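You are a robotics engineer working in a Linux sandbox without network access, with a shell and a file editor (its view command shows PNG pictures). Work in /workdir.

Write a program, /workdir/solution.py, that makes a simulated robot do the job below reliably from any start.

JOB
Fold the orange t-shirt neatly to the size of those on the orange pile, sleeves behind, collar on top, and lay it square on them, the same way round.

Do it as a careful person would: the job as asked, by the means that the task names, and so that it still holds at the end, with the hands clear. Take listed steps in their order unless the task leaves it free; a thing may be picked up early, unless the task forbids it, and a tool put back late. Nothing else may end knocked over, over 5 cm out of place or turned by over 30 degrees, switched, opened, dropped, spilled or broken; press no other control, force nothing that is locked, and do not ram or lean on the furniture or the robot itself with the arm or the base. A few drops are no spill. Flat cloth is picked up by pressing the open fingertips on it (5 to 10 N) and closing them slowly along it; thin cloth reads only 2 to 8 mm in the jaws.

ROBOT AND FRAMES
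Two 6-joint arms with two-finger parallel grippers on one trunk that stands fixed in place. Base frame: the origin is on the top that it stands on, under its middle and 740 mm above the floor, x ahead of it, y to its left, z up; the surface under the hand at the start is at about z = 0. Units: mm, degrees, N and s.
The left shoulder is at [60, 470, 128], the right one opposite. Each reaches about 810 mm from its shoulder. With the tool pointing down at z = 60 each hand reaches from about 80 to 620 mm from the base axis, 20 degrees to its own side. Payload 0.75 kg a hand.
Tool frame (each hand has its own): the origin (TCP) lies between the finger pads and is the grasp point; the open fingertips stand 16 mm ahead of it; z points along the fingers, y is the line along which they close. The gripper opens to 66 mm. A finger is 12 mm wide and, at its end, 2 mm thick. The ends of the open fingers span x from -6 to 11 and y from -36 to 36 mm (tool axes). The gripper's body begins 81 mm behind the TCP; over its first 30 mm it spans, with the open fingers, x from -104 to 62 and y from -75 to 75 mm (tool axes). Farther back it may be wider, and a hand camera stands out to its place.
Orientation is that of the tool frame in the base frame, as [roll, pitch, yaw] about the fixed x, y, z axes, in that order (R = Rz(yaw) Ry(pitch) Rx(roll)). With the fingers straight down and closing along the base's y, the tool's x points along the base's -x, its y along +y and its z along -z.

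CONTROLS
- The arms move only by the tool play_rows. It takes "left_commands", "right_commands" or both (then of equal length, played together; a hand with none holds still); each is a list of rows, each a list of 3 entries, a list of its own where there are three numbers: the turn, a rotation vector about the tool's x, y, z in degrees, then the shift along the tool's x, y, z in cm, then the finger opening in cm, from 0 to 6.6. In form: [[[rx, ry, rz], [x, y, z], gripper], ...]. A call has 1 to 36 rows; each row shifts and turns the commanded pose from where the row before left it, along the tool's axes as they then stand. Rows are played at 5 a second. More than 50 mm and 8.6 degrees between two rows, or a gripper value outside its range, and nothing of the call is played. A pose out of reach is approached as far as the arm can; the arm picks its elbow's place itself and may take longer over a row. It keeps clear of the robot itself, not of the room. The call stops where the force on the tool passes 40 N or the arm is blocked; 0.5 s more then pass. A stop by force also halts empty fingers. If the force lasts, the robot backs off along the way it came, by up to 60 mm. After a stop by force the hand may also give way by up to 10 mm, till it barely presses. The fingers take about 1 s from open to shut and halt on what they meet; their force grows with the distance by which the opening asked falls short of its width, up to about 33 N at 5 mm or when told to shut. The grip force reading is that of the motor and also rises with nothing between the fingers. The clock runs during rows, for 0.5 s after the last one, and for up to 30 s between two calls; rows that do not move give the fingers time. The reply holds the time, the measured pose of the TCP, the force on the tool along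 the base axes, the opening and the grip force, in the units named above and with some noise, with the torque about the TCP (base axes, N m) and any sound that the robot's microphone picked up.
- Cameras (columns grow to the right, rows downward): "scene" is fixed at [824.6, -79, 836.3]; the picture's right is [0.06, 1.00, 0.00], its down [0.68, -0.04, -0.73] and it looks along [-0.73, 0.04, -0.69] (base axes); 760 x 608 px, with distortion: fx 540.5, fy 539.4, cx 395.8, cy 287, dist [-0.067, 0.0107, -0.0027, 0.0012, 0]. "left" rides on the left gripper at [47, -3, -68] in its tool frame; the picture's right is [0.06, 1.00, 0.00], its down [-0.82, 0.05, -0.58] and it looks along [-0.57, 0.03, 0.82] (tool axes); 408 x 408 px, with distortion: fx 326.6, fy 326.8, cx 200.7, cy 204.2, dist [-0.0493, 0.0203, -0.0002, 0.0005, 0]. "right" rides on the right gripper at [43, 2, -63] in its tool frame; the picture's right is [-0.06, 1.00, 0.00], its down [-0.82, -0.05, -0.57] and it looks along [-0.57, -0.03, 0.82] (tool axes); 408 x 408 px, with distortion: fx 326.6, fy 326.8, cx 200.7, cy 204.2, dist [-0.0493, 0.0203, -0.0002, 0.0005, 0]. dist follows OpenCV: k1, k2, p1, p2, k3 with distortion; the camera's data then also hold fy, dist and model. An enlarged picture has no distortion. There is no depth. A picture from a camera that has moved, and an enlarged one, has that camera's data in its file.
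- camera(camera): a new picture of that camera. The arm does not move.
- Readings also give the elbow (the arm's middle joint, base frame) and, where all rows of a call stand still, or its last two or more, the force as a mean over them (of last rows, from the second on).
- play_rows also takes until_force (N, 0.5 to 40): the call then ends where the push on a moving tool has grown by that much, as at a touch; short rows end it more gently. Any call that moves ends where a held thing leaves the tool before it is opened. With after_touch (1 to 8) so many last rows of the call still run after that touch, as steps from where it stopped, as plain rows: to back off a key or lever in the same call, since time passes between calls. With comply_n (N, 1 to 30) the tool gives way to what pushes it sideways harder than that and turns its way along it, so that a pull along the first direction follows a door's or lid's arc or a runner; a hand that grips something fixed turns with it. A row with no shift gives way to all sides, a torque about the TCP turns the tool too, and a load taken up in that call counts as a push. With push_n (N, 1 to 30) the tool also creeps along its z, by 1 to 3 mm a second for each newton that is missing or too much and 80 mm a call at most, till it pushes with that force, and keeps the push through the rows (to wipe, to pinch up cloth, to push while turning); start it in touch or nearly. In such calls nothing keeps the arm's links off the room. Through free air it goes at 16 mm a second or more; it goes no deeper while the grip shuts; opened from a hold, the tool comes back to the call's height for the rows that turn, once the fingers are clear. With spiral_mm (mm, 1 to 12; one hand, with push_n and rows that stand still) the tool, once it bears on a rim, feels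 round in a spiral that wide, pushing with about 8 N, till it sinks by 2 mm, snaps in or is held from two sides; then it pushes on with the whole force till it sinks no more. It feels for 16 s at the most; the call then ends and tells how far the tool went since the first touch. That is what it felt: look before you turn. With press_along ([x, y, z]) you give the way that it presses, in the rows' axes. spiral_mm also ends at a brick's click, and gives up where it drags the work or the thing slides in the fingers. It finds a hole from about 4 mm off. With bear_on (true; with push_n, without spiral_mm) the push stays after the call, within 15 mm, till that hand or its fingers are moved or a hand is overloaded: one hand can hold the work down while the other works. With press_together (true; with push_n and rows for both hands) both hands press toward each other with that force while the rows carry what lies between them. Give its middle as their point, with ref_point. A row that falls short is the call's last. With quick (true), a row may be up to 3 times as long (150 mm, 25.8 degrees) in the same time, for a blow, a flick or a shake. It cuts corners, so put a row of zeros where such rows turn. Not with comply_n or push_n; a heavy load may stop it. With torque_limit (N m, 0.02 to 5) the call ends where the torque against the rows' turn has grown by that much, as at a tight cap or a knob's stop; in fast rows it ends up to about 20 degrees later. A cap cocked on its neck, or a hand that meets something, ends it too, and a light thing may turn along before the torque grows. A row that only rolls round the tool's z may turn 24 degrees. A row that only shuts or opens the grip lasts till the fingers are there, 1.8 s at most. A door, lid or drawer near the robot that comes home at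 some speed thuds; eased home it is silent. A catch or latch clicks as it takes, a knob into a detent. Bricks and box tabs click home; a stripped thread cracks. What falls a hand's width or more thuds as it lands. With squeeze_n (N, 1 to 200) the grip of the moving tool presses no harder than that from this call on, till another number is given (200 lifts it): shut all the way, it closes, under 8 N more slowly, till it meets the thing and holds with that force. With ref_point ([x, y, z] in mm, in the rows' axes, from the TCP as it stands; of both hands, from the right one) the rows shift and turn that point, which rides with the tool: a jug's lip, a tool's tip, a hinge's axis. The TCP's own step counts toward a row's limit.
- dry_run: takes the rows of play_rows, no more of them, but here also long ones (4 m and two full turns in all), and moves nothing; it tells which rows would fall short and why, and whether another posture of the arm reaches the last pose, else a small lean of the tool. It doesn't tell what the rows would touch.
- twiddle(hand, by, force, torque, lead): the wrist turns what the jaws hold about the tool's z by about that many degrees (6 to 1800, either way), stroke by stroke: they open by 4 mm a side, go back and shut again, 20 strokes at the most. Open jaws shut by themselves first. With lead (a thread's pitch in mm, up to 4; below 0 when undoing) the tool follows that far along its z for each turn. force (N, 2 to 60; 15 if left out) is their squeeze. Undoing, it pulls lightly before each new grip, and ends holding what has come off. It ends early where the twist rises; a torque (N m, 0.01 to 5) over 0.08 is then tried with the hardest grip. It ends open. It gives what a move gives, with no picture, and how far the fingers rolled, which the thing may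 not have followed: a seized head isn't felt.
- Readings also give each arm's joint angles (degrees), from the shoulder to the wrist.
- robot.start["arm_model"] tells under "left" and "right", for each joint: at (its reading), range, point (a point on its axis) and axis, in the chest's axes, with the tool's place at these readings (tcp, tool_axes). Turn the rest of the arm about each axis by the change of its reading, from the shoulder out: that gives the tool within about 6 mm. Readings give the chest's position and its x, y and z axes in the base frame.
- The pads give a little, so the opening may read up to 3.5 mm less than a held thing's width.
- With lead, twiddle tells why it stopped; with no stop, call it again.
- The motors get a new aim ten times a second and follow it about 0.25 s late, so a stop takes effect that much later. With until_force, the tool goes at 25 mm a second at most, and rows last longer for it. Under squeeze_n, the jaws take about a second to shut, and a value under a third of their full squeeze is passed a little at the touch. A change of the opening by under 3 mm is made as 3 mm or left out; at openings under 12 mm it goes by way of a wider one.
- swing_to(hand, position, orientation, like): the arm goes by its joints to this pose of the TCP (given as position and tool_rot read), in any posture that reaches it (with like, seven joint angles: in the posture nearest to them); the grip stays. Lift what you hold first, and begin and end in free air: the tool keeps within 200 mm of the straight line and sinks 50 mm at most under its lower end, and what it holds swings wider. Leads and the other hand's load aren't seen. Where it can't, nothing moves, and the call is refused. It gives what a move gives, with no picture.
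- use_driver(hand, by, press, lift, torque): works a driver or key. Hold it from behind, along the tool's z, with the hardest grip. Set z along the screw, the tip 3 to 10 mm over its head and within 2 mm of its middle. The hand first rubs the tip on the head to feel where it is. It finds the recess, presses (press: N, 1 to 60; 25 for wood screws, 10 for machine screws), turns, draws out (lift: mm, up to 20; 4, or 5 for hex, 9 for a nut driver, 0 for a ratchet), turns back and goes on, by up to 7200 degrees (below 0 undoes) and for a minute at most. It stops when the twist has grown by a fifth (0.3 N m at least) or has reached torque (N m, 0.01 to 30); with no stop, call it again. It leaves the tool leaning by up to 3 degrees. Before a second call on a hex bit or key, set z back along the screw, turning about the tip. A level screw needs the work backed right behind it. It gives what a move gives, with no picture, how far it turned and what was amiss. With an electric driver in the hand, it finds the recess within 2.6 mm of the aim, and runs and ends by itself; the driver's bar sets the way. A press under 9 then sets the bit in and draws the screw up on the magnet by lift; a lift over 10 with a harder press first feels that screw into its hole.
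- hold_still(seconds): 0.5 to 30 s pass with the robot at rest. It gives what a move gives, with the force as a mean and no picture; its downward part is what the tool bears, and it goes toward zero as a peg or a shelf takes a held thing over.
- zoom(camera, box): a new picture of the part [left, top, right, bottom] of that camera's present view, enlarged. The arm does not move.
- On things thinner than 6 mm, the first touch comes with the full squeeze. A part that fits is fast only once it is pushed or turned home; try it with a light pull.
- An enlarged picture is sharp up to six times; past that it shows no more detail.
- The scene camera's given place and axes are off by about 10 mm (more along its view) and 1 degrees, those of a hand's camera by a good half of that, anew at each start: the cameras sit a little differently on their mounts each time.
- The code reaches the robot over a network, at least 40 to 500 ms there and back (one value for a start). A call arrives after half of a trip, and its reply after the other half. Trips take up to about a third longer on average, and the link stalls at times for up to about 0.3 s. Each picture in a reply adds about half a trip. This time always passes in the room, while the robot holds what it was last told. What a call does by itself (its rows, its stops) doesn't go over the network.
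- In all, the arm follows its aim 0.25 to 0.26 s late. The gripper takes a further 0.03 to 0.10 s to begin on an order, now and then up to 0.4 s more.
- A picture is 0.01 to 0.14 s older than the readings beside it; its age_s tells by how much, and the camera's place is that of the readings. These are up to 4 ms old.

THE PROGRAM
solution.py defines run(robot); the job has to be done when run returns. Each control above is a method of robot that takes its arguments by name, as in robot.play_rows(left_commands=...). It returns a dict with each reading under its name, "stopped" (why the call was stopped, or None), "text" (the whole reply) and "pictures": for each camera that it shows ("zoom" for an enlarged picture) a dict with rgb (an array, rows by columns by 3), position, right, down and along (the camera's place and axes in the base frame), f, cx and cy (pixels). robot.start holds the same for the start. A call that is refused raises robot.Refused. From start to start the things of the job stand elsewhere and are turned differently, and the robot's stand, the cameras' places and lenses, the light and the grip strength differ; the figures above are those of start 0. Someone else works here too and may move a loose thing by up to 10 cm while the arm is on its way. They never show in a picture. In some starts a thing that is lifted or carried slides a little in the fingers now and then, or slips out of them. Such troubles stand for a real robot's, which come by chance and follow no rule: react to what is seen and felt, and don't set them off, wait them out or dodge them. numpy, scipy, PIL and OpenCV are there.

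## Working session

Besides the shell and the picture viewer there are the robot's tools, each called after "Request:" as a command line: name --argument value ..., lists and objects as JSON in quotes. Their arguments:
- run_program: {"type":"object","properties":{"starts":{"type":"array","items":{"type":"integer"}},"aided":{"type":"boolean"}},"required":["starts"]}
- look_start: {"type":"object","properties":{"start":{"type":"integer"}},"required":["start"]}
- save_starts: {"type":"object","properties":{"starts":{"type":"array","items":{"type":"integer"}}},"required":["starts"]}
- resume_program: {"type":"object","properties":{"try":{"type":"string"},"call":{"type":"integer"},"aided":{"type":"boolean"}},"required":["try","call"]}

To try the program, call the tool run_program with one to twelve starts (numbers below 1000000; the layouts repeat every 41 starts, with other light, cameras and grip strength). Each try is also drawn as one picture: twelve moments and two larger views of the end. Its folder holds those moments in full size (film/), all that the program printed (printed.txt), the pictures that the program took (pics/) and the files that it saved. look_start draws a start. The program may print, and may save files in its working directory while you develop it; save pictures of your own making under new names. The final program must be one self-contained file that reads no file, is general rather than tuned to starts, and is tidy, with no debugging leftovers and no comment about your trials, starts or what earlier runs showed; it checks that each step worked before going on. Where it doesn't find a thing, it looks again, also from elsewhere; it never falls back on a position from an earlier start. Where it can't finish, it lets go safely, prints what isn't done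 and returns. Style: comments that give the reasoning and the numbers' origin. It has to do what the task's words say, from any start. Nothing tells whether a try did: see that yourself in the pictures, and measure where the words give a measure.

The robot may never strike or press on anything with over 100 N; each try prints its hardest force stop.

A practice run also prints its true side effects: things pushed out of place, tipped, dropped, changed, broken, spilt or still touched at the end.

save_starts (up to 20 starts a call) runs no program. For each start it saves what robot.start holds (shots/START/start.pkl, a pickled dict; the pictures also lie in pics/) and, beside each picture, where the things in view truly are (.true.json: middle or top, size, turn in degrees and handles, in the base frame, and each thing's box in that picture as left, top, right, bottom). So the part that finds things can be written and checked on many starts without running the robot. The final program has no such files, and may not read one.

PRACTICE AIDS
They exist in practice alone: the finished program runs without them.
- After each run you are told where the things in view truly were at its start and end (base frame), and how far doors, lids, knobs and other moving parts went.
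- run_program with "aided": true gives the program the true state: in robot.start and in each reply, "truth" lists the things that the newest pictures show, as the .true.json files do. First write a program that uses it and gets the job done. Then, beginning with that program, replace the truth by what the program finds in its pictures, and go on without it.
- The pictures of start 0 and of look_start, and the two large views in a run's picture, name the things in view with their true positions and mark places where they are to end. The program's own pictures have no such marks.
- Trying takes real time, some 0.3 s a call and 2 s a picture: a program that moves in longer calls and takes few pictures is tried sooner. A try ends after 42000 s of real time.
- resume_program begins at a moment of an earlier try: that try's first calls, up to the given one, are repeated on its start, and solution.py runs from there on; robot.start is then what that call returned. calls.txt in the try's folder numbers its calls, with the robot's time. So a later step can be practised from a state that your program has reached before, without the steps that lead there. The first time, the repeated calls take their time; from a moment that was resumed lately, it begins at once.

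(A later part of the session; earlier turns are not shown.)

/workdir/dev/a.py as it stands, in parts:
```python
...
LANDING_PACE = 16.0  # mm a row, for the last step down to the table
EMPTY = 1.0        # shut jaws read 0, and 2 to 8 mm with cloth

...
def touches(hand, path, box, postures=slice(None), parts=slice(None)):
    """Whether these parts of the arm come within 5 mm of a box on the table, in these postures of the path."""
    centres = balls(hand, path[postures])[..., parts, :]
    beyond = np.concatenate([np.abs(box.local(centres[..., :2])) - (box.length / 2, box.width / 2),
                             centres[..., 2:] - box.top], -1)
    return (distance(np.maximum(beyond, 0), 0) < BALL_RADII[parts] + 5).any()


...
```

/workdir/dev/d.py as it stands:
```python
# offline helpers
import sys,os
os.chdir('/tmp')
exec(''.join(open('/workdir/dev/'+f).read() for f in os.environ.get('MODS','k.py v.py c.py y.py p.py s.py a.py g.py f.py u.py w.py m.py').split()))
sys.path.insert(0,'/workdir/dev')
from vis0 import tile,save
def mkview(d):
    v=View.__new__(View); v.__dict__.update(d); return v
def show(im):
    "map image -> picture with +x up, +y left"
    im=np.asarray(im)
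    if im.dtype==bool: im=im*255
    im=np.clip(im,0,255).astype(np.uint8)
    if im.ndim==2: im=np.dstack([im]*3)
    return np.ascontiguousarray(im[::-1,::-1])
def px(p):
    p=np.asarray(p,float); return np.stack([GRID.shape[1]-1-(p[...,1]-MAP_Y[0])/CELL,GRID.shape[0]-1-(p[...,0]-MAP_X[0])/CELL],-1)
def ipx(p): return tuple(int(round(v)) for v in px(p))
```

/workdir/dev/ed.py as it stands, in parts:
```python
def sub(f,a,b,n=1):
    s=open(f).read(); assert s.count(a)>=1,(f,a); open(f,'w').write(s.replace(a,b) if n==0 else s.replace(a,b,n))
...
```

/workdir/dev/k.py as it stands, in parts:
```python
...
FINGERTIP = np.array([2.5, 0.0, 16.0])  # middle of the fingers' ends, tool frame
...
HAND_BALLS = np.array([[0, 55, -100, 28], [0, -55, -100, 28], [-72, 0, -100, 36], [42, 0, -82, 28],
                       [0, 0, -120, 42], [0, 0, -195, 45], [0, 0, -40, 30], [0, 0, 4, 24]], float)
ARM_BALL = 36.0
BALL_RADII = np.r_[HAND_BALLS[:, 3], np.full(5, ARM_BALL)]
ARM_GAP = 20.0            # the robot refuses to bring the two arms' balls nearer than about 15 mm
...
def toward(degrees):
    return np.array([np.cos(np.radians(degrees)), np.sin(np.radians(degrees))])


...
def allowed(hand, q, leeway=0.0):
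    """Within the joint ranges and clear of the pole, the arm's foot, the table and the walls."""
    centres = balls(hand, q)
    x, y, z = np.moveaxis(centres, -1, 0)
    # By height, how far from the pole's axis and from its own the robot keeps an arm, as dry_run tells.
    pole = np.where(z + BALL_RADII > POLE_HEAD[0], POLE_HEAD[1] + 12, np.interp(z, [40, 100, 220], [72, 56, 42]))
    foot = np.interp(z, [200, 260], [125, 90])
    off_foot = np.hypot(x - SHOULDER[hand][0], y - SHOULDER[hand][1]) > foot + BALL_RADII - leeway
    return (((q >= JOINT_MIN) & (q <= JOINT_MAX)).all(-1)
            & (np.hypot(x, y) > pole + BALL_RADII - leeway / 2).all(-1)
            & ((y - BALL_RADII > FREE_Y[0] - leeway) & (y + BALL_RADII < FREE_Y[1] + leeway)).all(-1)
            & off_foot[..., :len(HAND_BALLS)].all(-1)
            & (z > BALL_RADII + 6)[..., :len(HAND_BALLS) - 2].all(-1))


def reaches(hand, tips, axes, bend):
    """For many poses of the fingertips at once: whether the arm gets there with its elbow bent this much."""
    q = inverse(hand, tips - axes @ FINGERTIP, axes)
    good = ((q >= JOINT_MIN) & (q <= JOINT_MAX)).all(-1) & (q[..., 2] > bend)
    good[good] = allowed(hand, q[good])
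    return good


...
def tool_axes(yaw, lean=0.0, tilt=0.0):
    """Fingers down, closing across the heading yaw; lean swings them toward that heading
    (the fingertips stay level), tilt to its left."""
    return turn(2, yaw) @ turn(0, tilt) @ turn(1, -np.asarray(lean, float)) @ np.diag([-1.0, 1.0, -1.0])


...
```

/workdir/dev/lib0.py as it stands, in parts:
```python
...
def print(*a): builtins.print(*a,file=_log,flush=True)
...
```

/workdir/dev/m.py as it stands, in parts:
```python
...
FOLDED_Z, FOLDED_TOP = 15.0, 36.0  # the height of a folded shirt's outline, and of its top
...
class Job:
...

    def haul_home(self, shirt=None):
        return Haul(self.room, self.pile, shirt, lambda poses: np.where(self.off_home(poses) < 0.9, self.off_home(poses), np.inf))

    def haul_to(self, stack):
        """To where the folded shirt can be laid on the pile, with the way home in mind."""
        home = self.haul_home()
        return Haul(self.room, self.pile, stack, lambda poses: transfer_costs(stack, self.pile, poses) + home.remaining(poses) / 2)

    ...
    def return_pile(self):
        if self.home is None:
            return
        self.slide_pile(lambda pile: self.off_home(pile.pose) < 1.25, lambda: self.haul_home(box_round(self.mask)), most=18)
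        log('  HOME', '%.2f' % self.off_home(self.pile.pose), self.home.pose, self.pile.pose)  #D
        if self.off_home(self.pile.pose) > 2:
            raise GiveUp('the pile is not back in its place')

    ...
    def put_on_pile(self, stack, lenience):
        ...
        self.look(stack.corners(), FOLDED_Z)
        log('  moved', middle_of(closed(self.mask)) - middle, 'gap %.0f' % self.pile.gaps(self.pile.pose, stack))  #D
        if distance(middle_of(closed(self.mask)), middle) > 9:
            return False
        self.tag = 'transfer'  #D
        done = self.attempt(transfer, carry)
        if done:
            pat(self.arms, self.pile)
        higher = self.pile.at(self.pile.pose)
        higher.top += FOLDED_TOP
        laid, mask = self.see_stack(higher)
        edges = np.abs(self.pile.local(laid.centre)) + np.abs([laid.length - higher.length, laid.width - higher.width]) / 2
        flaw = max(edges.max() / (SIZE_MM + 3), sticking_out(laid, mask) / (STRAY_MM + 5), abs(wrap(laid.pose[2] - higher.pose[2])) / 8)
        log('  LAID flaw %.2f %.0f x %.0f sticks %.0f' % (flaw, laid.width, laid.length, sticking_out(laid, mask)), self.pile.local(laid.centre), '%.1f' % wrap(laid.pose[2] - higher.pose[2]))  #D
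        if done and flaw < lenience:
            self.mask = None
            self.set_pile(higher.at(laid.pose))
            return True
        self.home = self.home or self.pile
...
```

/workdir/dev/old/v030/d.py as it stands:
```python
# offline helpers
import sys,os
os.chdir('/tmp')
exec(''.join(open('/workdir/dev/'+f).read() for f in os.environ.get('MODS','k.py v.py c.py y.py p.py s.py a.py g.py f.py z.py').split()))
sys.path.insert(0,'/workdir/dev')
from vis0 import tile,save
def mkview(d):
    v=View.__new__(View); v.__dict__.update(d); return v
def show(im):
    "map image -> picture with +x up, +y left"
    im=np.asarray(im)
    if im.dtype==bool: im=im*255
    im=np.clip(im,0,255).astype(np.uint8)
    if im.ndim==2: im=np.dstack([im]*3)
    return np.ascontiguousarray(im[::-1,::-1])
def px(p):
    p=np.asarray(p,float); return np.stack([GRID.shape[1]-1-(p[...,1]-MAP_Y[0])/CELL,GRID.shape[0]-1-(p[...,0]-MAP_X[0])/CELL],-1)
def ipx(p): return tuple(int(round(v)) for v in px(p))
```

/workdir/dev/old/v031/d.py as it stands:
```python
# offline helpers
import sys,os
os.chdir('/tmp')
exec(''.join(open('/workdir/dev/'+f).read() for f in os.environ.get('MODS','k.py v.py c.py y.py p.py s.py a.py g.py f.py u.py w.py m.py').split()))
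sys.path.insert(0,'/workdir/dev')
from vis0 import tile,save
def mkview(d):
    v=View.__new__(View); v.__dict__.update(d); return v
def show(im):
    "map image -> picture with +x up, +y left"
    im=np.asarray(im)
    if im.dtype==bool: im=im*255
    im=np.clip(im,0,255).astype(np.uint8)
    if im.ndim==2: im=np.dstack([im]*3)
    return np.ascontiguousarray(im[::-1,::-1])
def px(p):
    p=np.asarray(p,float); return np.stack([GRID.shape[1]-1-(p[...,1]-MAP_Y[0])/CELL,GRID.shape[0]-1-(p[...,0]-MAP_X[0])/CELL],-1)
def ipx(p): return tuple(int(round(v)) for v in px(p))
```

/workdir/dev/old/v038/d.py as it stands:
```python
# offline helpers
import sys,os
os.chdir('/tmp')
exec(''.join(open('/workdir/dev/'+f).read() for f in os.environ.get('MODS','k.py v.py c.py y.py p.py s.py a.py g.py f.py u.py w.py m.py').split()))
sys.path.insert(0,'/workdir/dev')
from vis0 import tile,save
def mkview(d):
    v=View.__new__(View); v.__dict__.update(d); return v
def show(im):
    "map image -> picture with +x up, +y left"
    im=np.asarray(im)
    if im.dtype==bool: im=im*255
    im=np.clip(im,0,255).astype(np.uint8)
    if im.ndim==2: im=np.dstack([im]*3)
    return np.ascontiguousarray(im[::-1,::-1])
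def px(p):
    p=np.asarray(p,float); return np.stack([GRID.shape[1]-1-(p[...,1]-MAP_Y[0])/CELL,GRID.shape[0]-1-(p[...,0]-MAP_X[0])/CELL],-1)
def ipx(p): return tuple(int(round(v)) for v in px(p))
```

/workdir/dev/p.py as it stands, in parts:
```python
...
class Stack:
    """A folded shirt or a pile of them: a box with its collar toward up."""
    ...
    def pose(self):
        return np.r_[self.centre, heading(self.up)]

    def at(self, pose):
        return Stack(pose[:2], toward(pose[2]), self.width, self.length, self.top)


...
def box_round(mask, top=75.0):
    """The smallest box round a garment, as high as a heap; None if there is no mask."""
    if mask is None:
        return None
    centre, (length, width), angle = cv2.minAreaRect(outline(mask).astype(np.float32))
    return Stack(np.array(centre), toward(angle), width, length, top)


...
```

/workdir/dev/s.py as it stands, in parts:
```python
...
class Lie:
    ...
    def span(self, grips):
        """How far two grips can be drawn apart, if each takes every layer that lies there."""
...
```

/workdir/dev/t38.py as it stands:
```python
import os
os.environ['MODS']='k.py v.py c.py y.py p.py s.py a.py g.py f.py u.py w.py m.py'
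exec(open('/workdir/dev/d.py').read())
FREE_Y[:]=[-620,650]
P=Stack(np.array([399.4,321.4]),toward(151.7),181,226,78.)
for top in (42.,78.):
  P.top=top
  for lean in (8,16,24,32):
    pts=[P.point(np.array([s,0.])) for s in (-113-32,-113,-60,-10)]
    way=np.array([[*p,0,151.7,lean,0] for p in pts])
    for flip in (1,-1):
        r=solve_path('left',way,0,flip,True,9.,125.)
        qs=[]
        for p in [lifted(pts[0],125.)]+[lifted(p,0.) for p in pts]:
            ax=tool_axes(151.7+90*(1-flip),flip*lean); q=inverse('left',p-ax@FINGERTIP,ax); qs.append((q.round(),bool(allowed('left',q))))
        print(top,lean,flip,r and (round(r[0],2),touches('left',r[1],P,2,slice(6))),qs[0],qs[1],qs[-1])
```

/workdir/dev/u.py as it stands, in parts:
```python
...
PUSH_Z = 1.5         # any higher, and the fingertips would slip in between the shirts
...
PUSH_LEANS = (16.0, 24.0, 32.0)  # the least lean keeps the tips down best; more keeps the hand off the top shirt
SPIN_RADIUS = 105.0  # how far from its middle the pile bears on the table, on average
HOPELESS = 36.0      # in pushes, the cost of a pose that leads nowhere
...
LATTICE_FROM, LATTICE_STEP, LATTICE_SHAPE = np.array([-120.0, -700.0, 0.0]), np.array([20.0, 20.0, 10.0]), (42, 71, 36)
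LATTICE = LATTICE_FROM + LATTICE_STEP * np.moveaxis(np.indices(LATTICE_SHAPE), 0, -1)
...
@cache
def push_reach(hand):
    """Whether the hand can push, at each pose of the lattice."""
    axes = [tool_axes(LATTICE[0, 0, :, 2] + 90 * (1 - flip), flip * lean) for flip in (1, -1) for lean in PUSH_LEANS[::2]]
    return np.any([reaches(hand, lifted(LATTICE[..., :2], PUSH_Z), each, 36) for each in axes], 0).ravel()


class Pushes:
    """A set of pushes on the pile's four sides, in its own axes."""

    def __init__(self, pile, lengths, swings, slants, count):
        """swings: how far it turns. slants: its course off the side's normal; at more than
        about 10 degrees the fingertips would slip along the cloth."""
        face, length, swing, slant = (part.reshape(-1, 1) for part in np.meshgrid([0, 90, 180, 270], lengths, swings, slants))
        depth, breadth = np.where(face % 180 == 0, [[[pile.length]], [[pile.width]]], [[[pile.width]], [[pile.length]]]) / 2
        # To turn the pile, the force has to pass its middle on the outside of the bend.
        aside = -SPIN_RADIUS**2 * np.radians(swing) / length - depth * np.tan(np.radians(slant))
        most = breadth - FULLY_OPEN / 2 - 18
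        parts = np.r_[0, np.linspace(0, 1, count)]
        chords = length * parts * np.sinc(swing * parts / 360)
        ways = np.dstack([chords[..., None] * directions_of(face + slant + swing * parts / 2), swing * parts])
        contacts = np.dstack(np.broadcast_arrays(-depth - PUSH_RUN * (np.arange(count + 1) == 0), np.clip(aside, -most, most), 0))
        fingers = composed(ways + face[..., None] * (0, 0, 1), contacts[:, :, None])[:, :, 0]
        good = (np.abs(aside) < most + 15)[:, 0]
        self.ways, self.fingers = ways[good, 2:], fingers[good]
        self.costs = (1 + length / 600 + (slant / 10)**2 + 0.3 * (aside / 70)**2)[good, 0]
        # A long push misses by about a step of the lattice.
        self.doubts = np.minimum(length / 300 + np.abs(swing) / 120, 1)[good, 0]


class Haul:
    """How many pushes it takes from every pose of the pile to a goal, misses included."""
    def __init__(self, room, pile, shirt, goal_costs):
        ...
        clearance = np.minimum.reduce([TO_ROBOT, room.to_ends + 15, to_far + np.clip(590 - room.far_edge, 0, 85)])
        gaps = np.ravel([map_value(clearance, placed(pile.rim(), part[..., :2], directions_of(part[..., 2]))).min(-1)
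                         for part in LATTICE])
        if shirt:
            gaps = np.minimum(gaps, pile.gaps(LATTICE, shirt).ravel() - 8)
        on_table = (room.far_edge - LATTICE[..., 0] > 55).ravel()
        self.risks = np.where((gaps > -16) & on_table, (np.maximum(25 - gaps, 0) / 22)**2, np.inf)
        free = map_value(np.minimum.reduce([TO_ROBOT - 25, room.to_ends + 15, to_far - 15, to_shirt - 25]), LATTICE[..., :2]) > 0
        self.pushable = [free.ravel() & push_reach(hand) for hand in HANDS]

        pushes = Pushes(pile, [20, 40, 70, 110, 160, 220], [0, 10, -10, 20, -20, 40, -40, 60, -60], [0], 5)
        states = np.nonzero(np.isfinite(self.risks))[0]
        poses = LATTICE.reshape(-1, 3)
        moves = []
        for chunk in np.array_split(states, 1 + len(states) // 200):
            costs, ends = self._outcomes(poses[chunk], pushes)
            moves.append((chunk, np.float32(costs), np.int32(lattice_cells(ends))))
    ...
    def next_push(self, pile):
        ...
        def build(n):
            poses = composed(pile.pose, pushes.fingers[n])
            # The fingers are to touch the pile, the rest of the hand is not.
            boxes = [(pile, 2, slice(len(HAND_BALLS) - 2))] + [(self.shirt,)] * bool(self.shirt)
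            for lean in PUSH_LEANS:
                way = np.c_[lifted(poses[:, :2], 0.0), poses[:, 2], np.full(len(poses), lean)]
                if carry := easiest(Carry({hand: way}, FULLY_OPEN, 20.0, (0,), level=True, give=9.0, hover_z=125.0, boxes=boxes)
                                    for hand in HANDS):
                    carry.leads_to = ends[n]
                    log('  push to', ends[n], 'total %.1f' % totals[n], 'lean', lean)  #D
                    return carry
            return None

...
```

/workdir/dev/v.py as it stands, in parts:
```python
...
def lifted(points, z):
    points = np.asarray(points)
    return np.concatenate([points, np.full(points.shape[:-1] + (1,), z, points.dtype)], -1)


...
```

```bash
cd /workdir/dev; export OMP_NUM_THREADS=1; python t38.py; python pushes.py 042 | fold -w 230 | head -150
```

```text
42.0 8 1 None (array([ -25.,   42.,   43.,    0.,  103., -177.]), False) (array([ -25.,   45.,   61.,    0.,   82., -177.]), False) (array([ -24.,   21.,  104.,    1.,   63., -176.]), False)
42.0 8 -1 (np.float64(0.0), np.False_) (array([-25.,  43.,  40.,   0., 104.,   3.]), True) (array([-25.,  46.,  59.,   0.,  83.,   3.]), True) (array([-24.,  22., 103.,   1.,  63.,   4.]), True)
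42.0 16 1 None (array([ -25.,   59.,   11.,    1.,  126., -177.]), False) (array([ -25.,   53.,   46.,    1.,   96., -177.]), False) (array([ -24.,   26.,   97.,    1.,   73., -177.]), False)
42.0 16 -1 (np.float64(0.01), np.False_) (array([-25.,  59.,  11.,   1., 125.,   3.]), False) (array([-25.,  55.,  43.,   1.,  98.,   3.]), True) (array([-24.,  27.,  96.,   1.,  73.,   3.]), True)
42.0 24 1 None (array([ -25.,   61.,   11.,    2.,  132., -176.]), False) (array([ -25.,   68.,   19.,    1.,  117., -177.]), False) (array([ -25.,   32.,   89.,    2.,   83., -177.]), False)
42.0 24 -1 (np.float64(0.05), np.False_) (array([-25.,  61.,  11.,   2., 132.,   4.]), False) (array([-25.,  72.,  11.,   1., 120.,   3.]), False) (array([-25.,  33.,  88.,   2.,  83.,   3.]), True)
42.0 32 1 None (array([ -26.,   63.,   11.,    2.,  138., -176.]), False) (array([ -26.,   74.,   11.,    2.,  127., -177.]), False) (array([ -25.,   38.,   81.,    2.,   93., -177.]), False)
42.0 32 -1 None (array([-26.,  63.,  11.,   2., 138.,   4.]), False) (array([-26.,  74.,  11.,   2., 127.,   3.]), False) (array([-25.,  39.,  80.,   2.,  93.,   3.]), True)
78.0 8 1 None (array([ -25.,   42.,   43.,    0.,  103., -177.]), False) (array([ -25.,   45.,   61.,    0.,   82., -177.]), False) (array([ -24.,   21.,  104.,    1.,   63., -176.]), False)
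78.0 8 -1 (np.float64(0.0), np.True_) (array([-25.,  43.,  40.,   0., 104.,   3.]), True) (array([-25.,  46.,  59.,   0.,  83.,   3.]), True) (array([-24.,  22., 103.,   1.,  63.,   4.]), True)
78.0 16 1 None (array([ -25.,   59.,   11.,    1.,  126., -177.]), False) (array([ -25.,   53.,   46.,    1.,   96., -177.]), False) (array([ -24.,   26.,   97.,    1.,   73., -177.]), False)
78.0 16 -1 (np.float64(0.01), np.True_) (array([-25.,  59.,  11.,   1., 125.,   3.]), False) (array([-25.,  55.,  43.,   1.,  98.,   3.]), True) (array([-24.,  27.,  96.,   1.,  73.,   3.]), True)
78.0 24 1 None (array([ -25.,   61.,   11.,    2.,  132., -176.]), False) (array([ -25.,   68.,   19.,    1.,  117., -177.]), False) (array([ -25.,   32.,   89.,    2.,   83., -177.]), False)
78.0 24 -1 (np.float64(0.05), np.True_) (array([-25.,  61.,  11.,   2., 132.,   4.]), False) (array([-25.,  72.,  11.,   1., 120.,   3.]), False) (array([-25.,  33.,  88.,   2.,  83.,   3.]), True)
78.0 32 1 None (array([ -26.,   63.,   11.,    2.,  138., -176.]), False) (array([ -26.,   74.,   11.,    2.,  127., -177.]), False) (array([ -25.,   38.,   81.,    2.,   93., -177.]), False)
78.0 32 -1 None (array([-26.,  63.,  11.,   2., 138.,   4.]), False) (array([-26.,  74.,  11.,   2., 127.,   3.]), False) (array([-25.,  39.,  80.,   2.,  93.,   3.]), True)
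start104
  l  267, 103, 167 L 208 sw   4 face  -95 felt  3 | err along    7 left    4 ang   -3 | seen-true  
  l  322, 311, 168 L  40 sw  16 face  -95 felt  1 | err along    4 left    3 ang   -2 | seen-true  
start112
  l  248, 282,-152 L 100 sw -12 face -180 felt  2 | err along   10 left    1 ang    3 | seen-true  
  l  350, 324,-161 L  40 sw  -8 face  -90 felt -0 | err along    5 left   -3 ang   -1 | seen-true  
  l  340, 369,-170 L 148 sw -12 face   85 felt  0 | err along    7 left   14 ang    2 | seen-true  
   laid
  l  349, 212,-179 L 110 sw  40 face  -90 felt -0 | err along   15 left   -9 ang    1 | seen-true  
  l  313, 332,-138 L  88 sw -12 face    5 felt  0 | err along   -3 left    3 ang    6 | seen-true  
start52
  l  313, 476, 154 L 230 sw  24 face   95 felt  3 | err along   15 left  -18 ang    4 | seen-true  
  l  255, 237,-179 L  88 sw -12 face -180 felt  3 | err along   10 left    6 ang   11 | seen-true  
   laid
  l  350, 239, 177 L 208 sw -12 face  -90 felt  4 | err along    9 left   -9 ang   -3 | seen-true  
  l  394, 451, 162 L  40 sw   0 face   90 felt  3 | err along   12 left    3 ang    2 | seen-true  
  l  380, 401, 164 L  40 sw -12 face  -90 felt  4 | err along    8 left   -4 ang   -5 | seen-true  
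  l  403, 443, 147 L  88 sw  12 face   -0 felt  4 | err along    6 left   -7 ang   -3 | seen-true  
start58
  l  310, 309,-155 L  76 sw  -8 face  180 felt  2 | err along    6 left   -1 ang    1 | seen-true  
  l  386, 338,-161 L  40 sw  -4 face  -90 felt  2 | err along    3 left   -2 ang   -3 | seen-true  
  l  376, 379,-168 L 135 sw -28 face   90 felt  4 | err along    7 left    0 ang    2 | seen-true  
   laid
  l  371, 235, 167 L  87 sw  32 face  -90 felt  2 | err along    4 left   -1 ang   -2 | seen-true  
  l  367, 326,-163 L  52 sw   4 face   -0 felt  4 | err along    7 left   -6 ang   -0 | seen-true  
start62
  l  374, 441, 177 L 220 sw  -8 face   90 felt  2 | err along   13 left   11 ang    4 | seen-true  
   laid
  l  358, 213, 170 L 220 sw   8 face  -90 felt  3 | err along   11 left  -11 ang   -4 | seen-true  
start66
  r  141,-205,  -3 L 210 sw -60 face   -0 felt  2 | err along   19 left   14 ang    7 | seen-true  
  r  342,-318, -56 L 133 sw -44 face -175 felt -0 | err along   10 left    7 ang   14 | seen-true  
  r  293,-184, -86 L  52 sw -12 face   -0 felt  2 | err along   12 left    9 ang    2 | seen-true  
  r  300,-248, -96 L 199 sw -60 face   85 felt  2 | err along   20 left   15 ang    3 | seen-true  
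  r  476,-378,-151 L 160 sw   0 face  -90 felt -2 | err along    3 left    4 ang   -1 | seen-true  
   laid
  r  393,-230,-152 L 164 sw  60 face  -90 felt  0 | err along    5 left   -7 ang    1 | seen-true  
  r  254,-134, -91 L 156 sw  44 face   -0 felt  3 | err along    4 left   -8 ang   -2 | seen-true  
  r  303,-286, -49 L 180 sw  44 face  180 felt  0 | err along   15 left   -5 ang   -9 | seen-true  
  r  133,-193, -14 L  16 sw   4 face   -0 felt  2 | err along    8 left   -0 ang   -0 | seen-true  
start74
  r  172,-190,  12 L 226 sw  44 face    0 felt  3 | err along   12 left  -12 ang   -2 | seen-true  
  l  378, -68,  54 L 146 sw  36 face  180 felt -1 | err along   21 left  -15 ang  -10 | seen-true  
  r  312,-222,  80 L  64 sw  20 face   90 felt  1 | err along    7 left    3 ang    4 | seen-true  
  r  241,-225, 104 L 210 sw  60 face -180 felt  2 | err along   23 left  -15 ang  -12 | seen-true  
  r  393,-403, 151 L 214 sw  48 face  -90 felt  1 | err along    9 left   -7 ang   -2 | seen-true  
   laid
  r  418,-183,-163 L 210 sw  60 face  -90 felt  1 | err along   14 left  -10 ang    0 | seen-true  
  l  260, -23,-103 L 222 sw  60 face    0 felt  3 | err along    5 left   -4 ang  -10 | seen-true  
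  r  324,-241, -52 L 187 sw  60 face  175 felt  1 | err along   17 left  -17 ang  -12 | seen-true  
  r  150,-133,  -5 L  40 sw   8 face    0 felt  3 | err along   12 left   -6 ang   -2 | seen-true  
  l  203,-139,   2 L  40 sw   8 face  -90 felt  2 | err along   12 left   -1 ang    0 | seen-true  
  r  207,-191,  10 L  28 sw   0 face  180 felt  2 | err along    7 left   -3 ang    3 | seen-true  
start78
  l  336, 341, 178 L  40 sw   8 face  -90 felt  2 | err along    7 left    0 ang   -0 | seen-true  
  l  334, 388,-175 L 160 sw  -8 face   90 felt  2 | err along    8 left   -5 ang    4 | seen-true  
   laid
  l  330, 225, 179 L 112 sw   0 face  -90 felt  2 | err along   11 left  -11 ang   -3 | seen-true  
start82
  r  105,-210,  32 L 191 sw -44 face   -5 felt  2 | err along   15 left   39 ang   34 | seen-true  
  r  308,-154,  21 L 146 sw  36 face   -0 felt  3 | err along    8 left   -5 ang   -1 | seen-true  
  l  430, -61,  56 L 181 sw  36 face  180 felt  7 | err along   16 left  -16 ang  -10 | seen-true  
  r  360,-246,  82 L 120 sw  48 face   90 felt  4 | err along   23 left   -8 ang   -7 | seen-true  
  r  220,-279, 123 L 111 sw  20 face -175 felt  5 | err along   11 left  -17 ang   -9 | seen-true  
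  r  300,-373, 134 L  40 sw   0 face -175 felt  3 | err along   12 left    2 ang    3 | seen-true  
  r  341,-406, 137 L 187 sw  60 face  -95 felt  3 | err along    1 left    0 ang   -0 | seen-true  
   laid
  r  397,-227,-165 L 154 sw -56 face   90 felt  4 | err along   17 left    0 ang   -1 | seen-true  
  r  359,-394, 138 L 200 sw -56 face   -0 felt  4 | err along    7 left    4 ang    5 | seen-true  
  r  283,-201,  87 L 109 sw -48 face   95 felt  4 | err along   11 left   -4 ang   -0 | seen-true  
  r  173,-153,  39 L  76 sw  -8 face  180 felt  4 | err along   12 left    1 ang    3 | seen-true  
start84
  l  306, 349, 150 L  52 sw  12 face  -90 felt  3 | err along    4 left    1 ang   -0 | seen-true  
  l  330, 400, 161 L 160 sw  12 face   90 felt  3 | err along    6 left   -3 ang    4 | seen-true  
  l  291, 238, 177 L  52 sw  -4 face -180 felt  3 | err along   10 left   -3 ang    2 | seen-true  
   laid
  l  357, 236, 175 L  88 sw -16 face  -90 felt  3 | err along   10 left   -3 ang   -2 | seen-true  
  l  382, 331, 157 L  40 sw  -8 face   90 felt  4 | err along    3 left    3 ang   -1 | seen-true  
  l  365, 292, 148 L  40 sw  -4 face  -90 felt  3 | err along    6 left    0 ang   -2 | seen-true  
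  l  391, 330, 142 L  40 sw  -4 face   90 felt  4 | err along    4 left    9 ang    2 | seen-true  
  l  369, 290, 140 L  40 sw   0 face   90 felt  4 | err along    6 left   -0 ang    3 | seen-true  
  l  339, 256, 142 L  52 sw  16 face  -90 felt  3 | err along    7 left    4 ang    3 | seen-true  
  l  365, 309, 162 L  40 sw   8 face  -90 felt  3 | err along    7 left    3 ang    1 | seen-true  
  l  373, 355, 170 L 100 sw -16 face   90 felt  4 | err along    4 left   -1 ang    3 | seen-true  
  l  341, 257, 158 L 124 sw  -4 face  -90 felt  3 | err along    4 left   -5 ang   -2 | seen-true  
  l  399, 371, 152 L  40 sw   0 face  -90 felt  3 | err along    7 left   -0 ang   -3 | seen-true  
  l  422, 412, 148 L 112 sw  -4 face   85 felt  4 | err along    5 left    7 ang    2 | seen-true  
  l  354, 317, 146 L  88 sw  -4 face   90 felt  4 | err along    4 left   -5 ang    3 | seen-true  
  l  296, 245, 145 L 100 sw  12 face  -85 felt  3 | err along    7 left   -2 ang   -1 | seen-true  
  l  341, 342, 156 L  40 sw  -4 face   85 felt  4 | err along    2 left    6 ang    1 | seen-true  
  l  325, 303, 153 L  40 sw   4 face   90 felt  4 | err along    6 left    2 ang    3 | seen-true  
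  l  307, 261, 160 L  52 sw -12 face   -0 felt  4 | err along    6 left    5 ang    0 | seen-true  
  l  253, 282, 148 L  88 sw   0 face  -95 felt  3 | err along    6 left    3 ang   -4 | seen-true  
start88
  r  156,-275, -18 L 217 sw -32 face    5 felt  2 | err along    9 left    7 ang    7 | seen-true  
  r  358,-377, -42 L 134 sw -36 face  180 felt  4 | err along   14 left   11 ang   10 | seen-true  
  r  275,-254, -68 L 187 sw -60 face   90 felt  3 | err along    5 left   -2 ang    4 | seen-true  
  r  465,-282,-124 L  99 sw -28 face  -90 felt  5 | err along    9 left   -2 ang    4 | seen-true  
   laid
  r  394,-195,-148 L 153 sw  60 face  -90 felt  5 | err along   18 left   -2 ang    2 | seen-true  
  r  244,-113, -86 L 142 sw  56 face  -90 felt  4 | err along   23 left   -5 ang    1 | seen-true  
  r  101,-195, -29 L  76 sw  12 face    0 felt  2 | err along    8 left   -0 ang    0 | seen-true  
  l  178,-228, -17 L  40 sw  -4 face  -90 felt  5 | err along   12 left   -1 ang    2 | seen-true  
start90
  l  318, 410,-168 L 147 sw -20 face   90 felt  5 | err along   12 left   -2 ang    5 | seen-true  
   laid
  l  320, 256, 176 L 148 sw   8 face  -90 felt  4 | err along   15 left   -6 ang   -1 | seen-true  
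```

```bash
cd /workdir/dev; cat p.py w.py
```

```text
# ---------------------------------------------------------------------------
# The pile
# ---------------------------------------------------------------------------

SMALLEST_GARMENT = 12000.0  # mm^2 of table that even a tight heap covers


def pieces(mask, neck=0):
    """The mask's garments, largest first, holes filled and parted where thinner than twice neck."""
    mask = ndimage.binary_fill_holes(mask)
    cores, count = ndimage.label(grown(mask, -neck) if neck else mask)
    nearest = ndimage.distance_transform_edt(cores == 0, return_distances=False, return_indices=True)
    owner = cores[tuple(nearest)] * mask
    found = []
    for number in np.nonzero(np.bincount(owner.ravel())[1:] * CELL**2 > SMALLEST_GARMENT)[0] + 1:
        found.append(largest(owner == number))
    return sorted(found, key=area, reverse=True)


def middle_of(mask):
    return GRID[mask].mean(0).astype(float)


def largest(mask):
    parts, _ = ndimage.label(mask)
    return parts == 1 + np.argmax(np.bincount(parts.ravel(), minlength=2)[1:])


def closed(mask):
    """The mask without the notch that the print cuts into it where it runs over a fold."""
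    return ndimage.binary_fill_holes(grown(grown(mask, 40), -40))


def print_marks(table, mask):
    """The light and the dark part of the print on a garment."""
    inner = grown(mask, -6) & table.known & ~table.orange
    red, blue = table.colour[..., 0], table.colour[..., 2]
    cloth_red = np.median(red[mask & table.orange])
    return [largest(grown(grown(inner & part, -2), 2)) for part in (blue > 0.7 * cloth_red, red < 0.7 * cloth_red)]


def print_place(table, mask):
    """The print's middle and its direction, from the light part to the dark one, or None."""
    light, dark = print_marks(table, mask)
    if area(light) < 400 or area(dark) < 100:
        return None
    return (middle_of(light) + middle_of(dark)) / 2, unit(middle_of(dark) - middle_of(light))


class Stack:
    """A folded shirt or a pile of them: a box with its collar toward up."""

    def __init__(self, centre, up, width, length, top):
        self.centre, self.up, self.width, self.length, self.top = centre, up, width, length, top

    @classmethod
    def around(cls, mask, up, top):
        """The box round a mask, squared to its long sides, which run roughly along up."""
        points = outline(mask)
        for _ in range(2):
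            along, across = ((points - middle_of(mask)) @ np.array([up, left_of(up)]).T).T
            middle = np.abs(along) < 0.33 * np.ptp(along)
            slopes = [np.polyfit(along[middle & side], across[middle & side], 1)[0] for side in (across > 0, across < 0)]
            up = unit(up + np.mean(slopes) * left_of(up))
        axes = np.array([up, left_of(up)])
        local = points @ axes.T
        low, high = np.percentile(local, [1, 99], axis=0)
        sides = local[np.abs(local[:, 0] - (low + high)[0] / 2) < 0.38 * (high - low)[0], 1]
        low[1], high[1] = (np.median(sides[beyond]) for beyond in (sides < sides.mean(), sides > sides.mean()))
        return cls((low + high) / 2 @ axes, up, (high - low)[1], (high - low)[0], top)

    def point(self, local):
        return self.centre + local @ np.array([self.up, left_of(self.up)])

    def local(self, points):
        return (points - self.centre) @ np.array([self.up, left_of(self.up)]).T

    def corners(self, margin=0.0):
        reach = np.array([self.up * (self.length / 2 + margin), left_of(self.up) * (self.width / 2 + margin)])
        return self.centre + np.array([[1, 1], [1, -1], [-1, -1], [-1, 1]]) @ reach

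    def rim(self):
        """Points all round it, in its own axes."""
        steps = np.array([step for step in product(np.linspace(-1, 1, 5), repeat=2) if 1 in np.abs(step)])
        return steps * (self.length / 2, self.width / 2)

    def gaps(self, poses, box):
        """How far it would be from another box, at each of many poses: the widest gap along a side's normal."""
        cos, sin = np.abs(toward(poses[..., 2] - box.pose[2]))
        offsets = poses[..., :2] - box.centre
        gaps = []
        for angle, one, another in ((poses[..., 2], self, box), (box.pose[2], box, self)):
            along, across = (np.abs((offsets * directions_of(angle + quarter)).sum(-1)) for quarter in (0, 90))
            gaps += [along - (one.length + cos * another.length + sin * another.width) / 2,
                     across - (one.width + sin * another.length + cos * another.width) / 2]
        return np.max(gaps, 0)

    def box(self, margin):
        return np.vstack([lifted(self.corners(margin), z) for z in (0.0, self.top)])

    @property
    def pose(self):
        return np.r_[self.centre, heading(self.up)]

    def at(self, pose):
        return Stack(pose[:2], toward(pose[2]), self.width, self.length, self.top)


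def hull_of(points):
    return polygon_mask(cv2.convexHull(np.float32(points))[:, 0])


def box_round(mask, top=75.0):
    """The smallest box round a garment, as high as a heap; None if there is no mask."""
    if mask is None:
        return None
    centre, (length, width), angle = cv2.minAreaRect(outline(mask).astype(np.float32))
    return Stack(np.array(centre), toward(angle), width, length, top)


def squareness(mask):
    return area(mask) / np.prod(cv2.minAreaRect(outline(mask).astype(np.float32))[1])


def printed_stack(table, mask):
    """The folded shirt that mask shows, or None. The print's dark part lies nearer to the collar."""
    found = print_place(table, mask)
    return Stack.around(mask, found[1], table.z) if found and squareness(mask) > 0.8 else None


def sticking_out(stack, mask):
    return (np.abs(stack.local(outline(mask))) - (stack.length / 2, stack.width / 2)).max()


def find_pile(table):
    """The pile and the other garments on a map."""
    garments = sorted(pieces(table.orange, neck=35), key=squareness, reverse=True)
    for number, mask in enumerate(garments):
        if pile := printed_stack(table, mask):
            return pile, garments[:number] + garments[number + 1:]
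    return None, garments


# ---------------------------------------------------------------------------
# Onto the pile
# ---------------------------------------------------------------------------
# Hung from one hand a folded shirt falls apart, and dragged it shoves the pile's top shirt off.
# So each hand slides a finger under one side, near the collar, and holds all layers there.

SCOOP_TILT, SCOOP_OPENING = -55.0, 60.0  # any flatter, and the finger rail would meet the table
SCOOP_RUN, SCOOP_DEPTH = 24.0, 36.0      # the lower finger glides from this far outside to this far under
# From the lower fingertip to the middle between both, forward and up.
SCOOP_AHEAD, SCOOP_RISE = (SCOOP_OPENING / 2 + 1) * toward(-SCOOP_TILT)
FROM_FOLD = 135.0  # the hem's half still reaches well between the fingers
TAUT = 11.0        # each hand draws this far outward, or the shirt sags between them
# The fold's end droops, by about 80 mm. On this arc it meets the pile's edge whatever its droop, and is
# then drawn taut. Rows of how far the grips are from that edge, and how high over the pile; at the
# last height the lower finger can drop, as the jaws open, without dragging the pile.
LAY_ARC = np.array([[35, 145], [45, 112], [72, 82], [102, 60], [118, 44], [FROM_FOLD - 5, 31]])
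PATS_AT = (-62.0, -24.0, 18.0)  # along the shirt, where the fold and the sleeves puff it up


def plan_transfer(stack, mask, pile):
    """The Carry that takes the folded shirt from the table onto the pile, or None."""
    spine = stack.point(np.array([FROM_FOLD - stack.length / 2, 0.0]))
    first = heading(stack.up)
    last = first + wrap(heading(pile.up) - first)
    fold_end = pile.centre - (stack.length + pile.length) / 4 * pile.up
    arc = [[*(fold_end + along * pile.up), pile.top + high, last] for along, high in LAY_ARC]
    poses = np.vstack([[*spine, 70, first], [*(spine - 20 * stack.up), 140, first],
                       smooth([[*(spine - 30 * stack.up), arc[0][2], first], arc[0]], 80), arc[1:]])
    ways = {}
    for side in (1, -1):
        out = side * left_of(stack.up)
        reach = edge_at(mask, spine, out) - SCOOP_AHEAD
        rows = [[*(spine + (reach + step) * out), SCOOP_RISE, first] for step in (SCOOP_RUN, -SCOOP_DEPTH)]
        rows += [[*((x, y) + side * (reach - SCOOP_DEPTH + TAUT * (z > 70)) * toward(angle + 90)), z, angle]
                 for x, y, z, angle in poses]
        ways['left' if out[1] > 0 else 'right'] = np.c_[np.array(rows) + [0, 0, 0, 90 * side - 90],
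                                                        np.tile([0, SCOOP_TILT], (len(rows), 1))]
    return easiest([Carry(ways, SCOOP_OPENING, 22.0, (0, 12, -12), give=20.0, boxes=[(pile, slice(5))])])


def plan_pats(pile, along):
    """Both hands' open fingers, laid low, press the shirt on the pile flat from both sides."""
    options = []
    for lean in (50.0, 38.0):
        ways = {}
        for side in (1, -1):
            inward = -side * left_of(pile.up)
            tip = pile.point(np.array([along, side * 36.0]))
            ways['left' if inward[1] < 0 else 'right'] = np.array(
                [[*tip, pile.top + high, heading(inward), lean] for high in (9, 75)])
        options.append(Carry(ways, FULLY_OPEN, 16.0, (0,), level=True, give=12.0, hover_z=70.0))
    return next((carry for carry in options if carry.possible), None)


def transfer_costs(stack, pile, poses):
    """For many poses of the pile: below 1 where both hands can lay the shirt on it, even if a push
    should miss by a few centimetres, else inf."""
    ups = directions_of(poses[:, 2])
    # The hands need the room at the shirt's sides, so the pile has to stay behind them.
    behind = FROM_FOLD - stack.length / 2 - stack.local(placed(pile.rim(), poses[:, :2], ups))[..., 0].max(-1)
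    # An arm reaches the start of the arc while its wrist is less than 600 mm from its shoulder.
    wrists = placed(np.array([[LAY_ARC[0, 0] - pile.length / 2, -230.0 * SIDE[hand]] for hand in HANDS]), poses[:, :2], ups)
    spans = distance(wrists, [SHOULDER[hand][:2] for hand in HANDS]).max(-1)
    costs = np.max([(65 - behind) / 23, (spans - 520) / 65, (42 - pile.gaps(poses, stack)) / 26,
                    np.abs(wrap(poses[:, 2] - stack.pose[2])) / 36], 0)
    return np.where(costs < 1, costs, np.inf)


def scoop(arms, carry):
    hover(arms, carry)
    felt = feel_table(arms, carry.postures(1))
    # A tilted finger jams if it presses while it slides, so it keeps 2 mm above the table.
    steps = [[{hand: shifted(hand, path[1], part * (carry.ways[hand][1] - carry.ways[hand][0])[:3])
               for hand, path in carry.paths.items()}] for part in np.linspace(0, 1, 6)]
    shut(arms, glide(arms, steps, {hand: height + 2 for hand, height in felt.items()}, 8))
    return felt


def transfer(arms, carry):
    felt = scoop(arms, carry)
    log('  scooped', {h: (arms.tip(h), arms.width(h)) for h in HANDS})  #D
    try:
        follow(arms, carry, 3, len(carry) - 5)
        glide(arms, [[carry.postures(number) for number in numbers] for numbers in ((-5,), (-4, -3), (-2,), (-1,))],
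              felt, carry.pace)
        check_grip(arms, HANDS)
    except Blocked:
        # What a hand still holds goes back to the bare table, the way it came.
        reached = 1 + np.argmin(distance(carry.ways['left'][:, :3], arms.tip('left')))
        arms.play([(carry.postures(number), None, carry.pace) for number in range(max(reached, 3), 2, -1)])
        raise
    let_go(arms, HANDS, 30.0, {hand: np.r_[55 * toward(way[-1, 3] + 90), 16] for hand, way in carry.ways.items()})


def pat(arms, pile):
    for along in PATS_AT:
        if carry := plan_pats(pile, along):
            with suppress(Blocked):
                hover(arms, carry)
                arms.play([(carry.postures(1), None, carry.pace), (carry.postures(2), None, 30)])
```

```bash
cd /workdir/dev; export OMP_NUM_THREADS=1; cat > /tmp/e1.py <<'EOF'
from ed import *
span('u.py','@cache\ndef push_reach','class Pushes','''@cache
def push_reach(hand, top):
    """Whether the hand can push a pile of this height, at each pose of the lattice."""
    good = np.zeros(LATTICE_SHAPE, bool)
    for flip, lean in product((1, -1), PUSH_LEANS):
        ahead, _, high = tool_axes(90 * (1 - flip), flip * lean) @ (HAND_BALLS[BODY, :3] - FINGERTIP).T
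        if (np.hypot(np.minimum(ahead, 0), np.maximum(high - top, 0)) > HAND_BALLS[BODY, 3] + TOUCH_GAP).all():
            axes = tool_axes(LATTICE[0, 0, :, 2] + 90 * (1 - flip), flip * lean)
            good |= reaches(hand, lifted(LATTICE[..., :2], PUSH_Z), axes, 36)
    return good.ravel()


''')
sub('u.py','free.ravel() & push_reach(hand) for','free.ravel() & push_reach(hand, pile.top - EDGE_DROP) for')
sub('u.py','boxes = [(pile, 2, slice(len(HAND_BALLS) - 2))]','boxes = [(pile.raised(-EDGE_DROP), 2, BODY)]')
sub('u.py',"SPIN_RADIUS = 105.0","EDGE_DROP = 8.0      # the pile's rounded edge, over which the hand then stands, is this much lower than its top\nSPIN_RADIUS = 105.0")
sub('k.py',"ARM_BALL = 36.0\n","BODY = slice(len(HAND_BALLS) - 2)  # all but the fingers\nARM_BALL = 36.0\n")
sub('k.py',"[..., :len(HAND_BALLS) - 2].all(-1))","[..., BODY].all(-1))")
sub('a.py',"EMPTY = 1.0 ","TOUCH_GAP = 5.0    # what the arm is not to touch, it keeps this far from\nEMPTY = 1.0 ")
sub('a.py',"come within 5 mm of a box","come too near to a box")
sub('a.py',"BALL_RADII[parts] + 5)","BALL_RADII[parts] + TOUCH_GAP)")
sub('p.py','''        return Stack(pose[:2], toward(pose[2]), self.width, self.length, self.top)
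''','''        return Stack(pose[:2], toward(pose[2]), self.width, self.length, self.top)

    def raised(self, by):
        return Stack(self.centre, self.up, self.width, self.length, self.top + by)
''')
sub('m.py','''        higher = self.pile.at(self.pile.pose)
        higher.top += FOLDED_TOP
''','''        higher = self.pile.raised(FOLDED_TOP)
''')
sub('m.py','''    def haul_home(self, shirt=None):
        return Haul(self.room, self.pile, shirt,''','''    def haul_home(self, pile, shirt=None):
        return Haul(self.room, pile, shirt,''')
sub('m.py',"home = self.haul_home()","home = self.haul_home(self.pile.raised(FOLDED_TOP))")
sub('m.py',"lambda: self.haul_home(box_round(self.mask)), most=18)","lambda: self.haul_home(self.pile, box_round(self.mask)), most=26)")
EOF
PYTHONPATH=. python /tmp/e1.py; cat > /tmp/t.py <<'EOF'
import os
os.environ['MODS']='k.py v.py c.py y.py p.py s.py a.py g.py f.py u.py w.py m.py'
exec(open('/workdir/dev/d.py').read())
for top in (42,70,74,78):
  for flip, lean in product((1, -1), PUSH_LEANS):
        ahead, _, high = tool_axes(90 * (1 - flip), flip * lean) @ (HAND_BALLS[BODY, :3] - FINGERTIP).T
        print(top,flip,lean,(np.hypot(np.minimum(ahead, 0), np.maximum(high - top, 0)) - HAND_BALLS[BODY, 3]).min().round(1))
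EOF
python /tmp/t.py; grep -n "stretched" -B3 -A3 /workdir/runs/042_start104/log.txt | cut -c1-330 | head -40
```

```text
42 1 16.0 48.2
42 1 24.0 51.0
42 1 32.0 54.8
42 -1 16.0 35.1
42 -1 24.0 35.7
42 -1 32.0 36.7
70 1 16.0 23.5
70 1 24.0 30.2
70 1 32.0 31.9
70 -1 16.0 7.1
70 -1 24.0 7.8
70 -1 32.0 10.7
74 1 16.0 20.3
74 1 24.0 26.3
74 1 32.0 27.9
74 -1 16.0 3.1
74 -1 24.0 3.8
74 -1 32.0 7.2
78 1 16.0 17.2
78 1 24.0 22.3
78 1 32.0 23.9
78 -1 16.0 -0.9
78 -1 24.0 -0.1
78 -1 32.0 3.9
519- [318.  234.  -22.7]]
520-CARRY side-1 0.85 {'left': (array([ 126.5, -151.2,    0. ,    5.2]), array([119.9, -78.5,  14. ,   5.2])), 'right': (array([ 441.6, -203.8,    0. ,    5.2]), array([421.2,  20. ,  14. ,   5.2]))}
521-  play t=1110.7 rows 12 sim 3.6 real 2 l tip [ 176.  -148.9  111.9] err [48.8  3.3 26.9] F [-4.   6.9 -0.2] w 36.0/0
522:TROUBLE left hand out of reach, approached as far as the arm can row 11 (row 11: the arm is stretched; short by 12.0 mm and 1.0 degrees)
523-BLOCKED left hand out of reach, approached as far as the arm can
524-  play t=1112.5 rows 1 sim 1.8 real 1 l tip [ 176.2 -148.5  111. ] err [ 0.3  0.3 -0.9] F [-1.6  4.2  0.4] w 20.0/0 r tip [ 301.9 -421.2  274.3] err [ 2.1 -1.4  4.3] F [1.7 1.3 1. ] w 20.0/0
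525-  play t=1114.2 rows 5 sim 1.7 real 1 l tip [ 176.4 -148.5  111. ] err [ 0.5  0.3 -0.9] F [-2.   3.2  0.6] w 20.0/0 r tip [ 300.6 -422.1  370.2] err [ 0.7 -2.3  5.2] F [-4.4 -2.2 -5.6] w 20.0/0
--
686-  play t=1460.9 rows 1 sim 2.1 real 16 l tip [  99.3 -102.9    4.6] err [7.7 2.  1.1] F [ 1.4 -7.1  3.6] w 3.6/32 r tip [367.2 -72.5   0.6] err [ 9.6  4.9 13.6] F [4.7 5.3 6.4] w 2.9/32
687-pinched [('left', array([  99.3, -102.9,    4.6]), array([  97.4, -105.2,   -0. ]), 3.6), ('right', array([367.2, -72.5,   0.6]), array([369.9, -73.1,   0. ]), 2.9)]
688-  play t=1466.4 rows 36 sim 5.5 real 48 l tip [560.4 137.9 419.4] err [204.3   5.8 158.9] F [-1.2 -1.3  1.2] w 3.4/32 r tip [ 577.6 -142.2  426.5] err [220.   -8.9 168.4] F [-1.9  1.8  0.2] w 2.7/33
689:TROUBLE right hand out of reach, approached as far as the arm can row 24 (row 24: the arm is stretched; short by 5.0 mm and 1.0 degrees)
690-BLOCKED right hand out of reach, approached as far as the arm can
691-  play t=1469.5 rows 12 sim 3.1 real 20 l tip [554.   99.  140.4] err [ -7.2 -37.2  39.7] F [  5.2 -14.   19.1] w 3.6/32
692-  play t=1470.5 rows 1 sim 1.0 real 8 l tip [572.8 147.4 105.3] err [12.1  9.5  5.2] F [ 1.6 -0.7  2.8] w 19.6/0 r tip [ 590.9 -149.8  410.9] err [ 13.5  -7.2 -15.2] F [ 2.8  1.1 -1.1] w 19.9/0
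```

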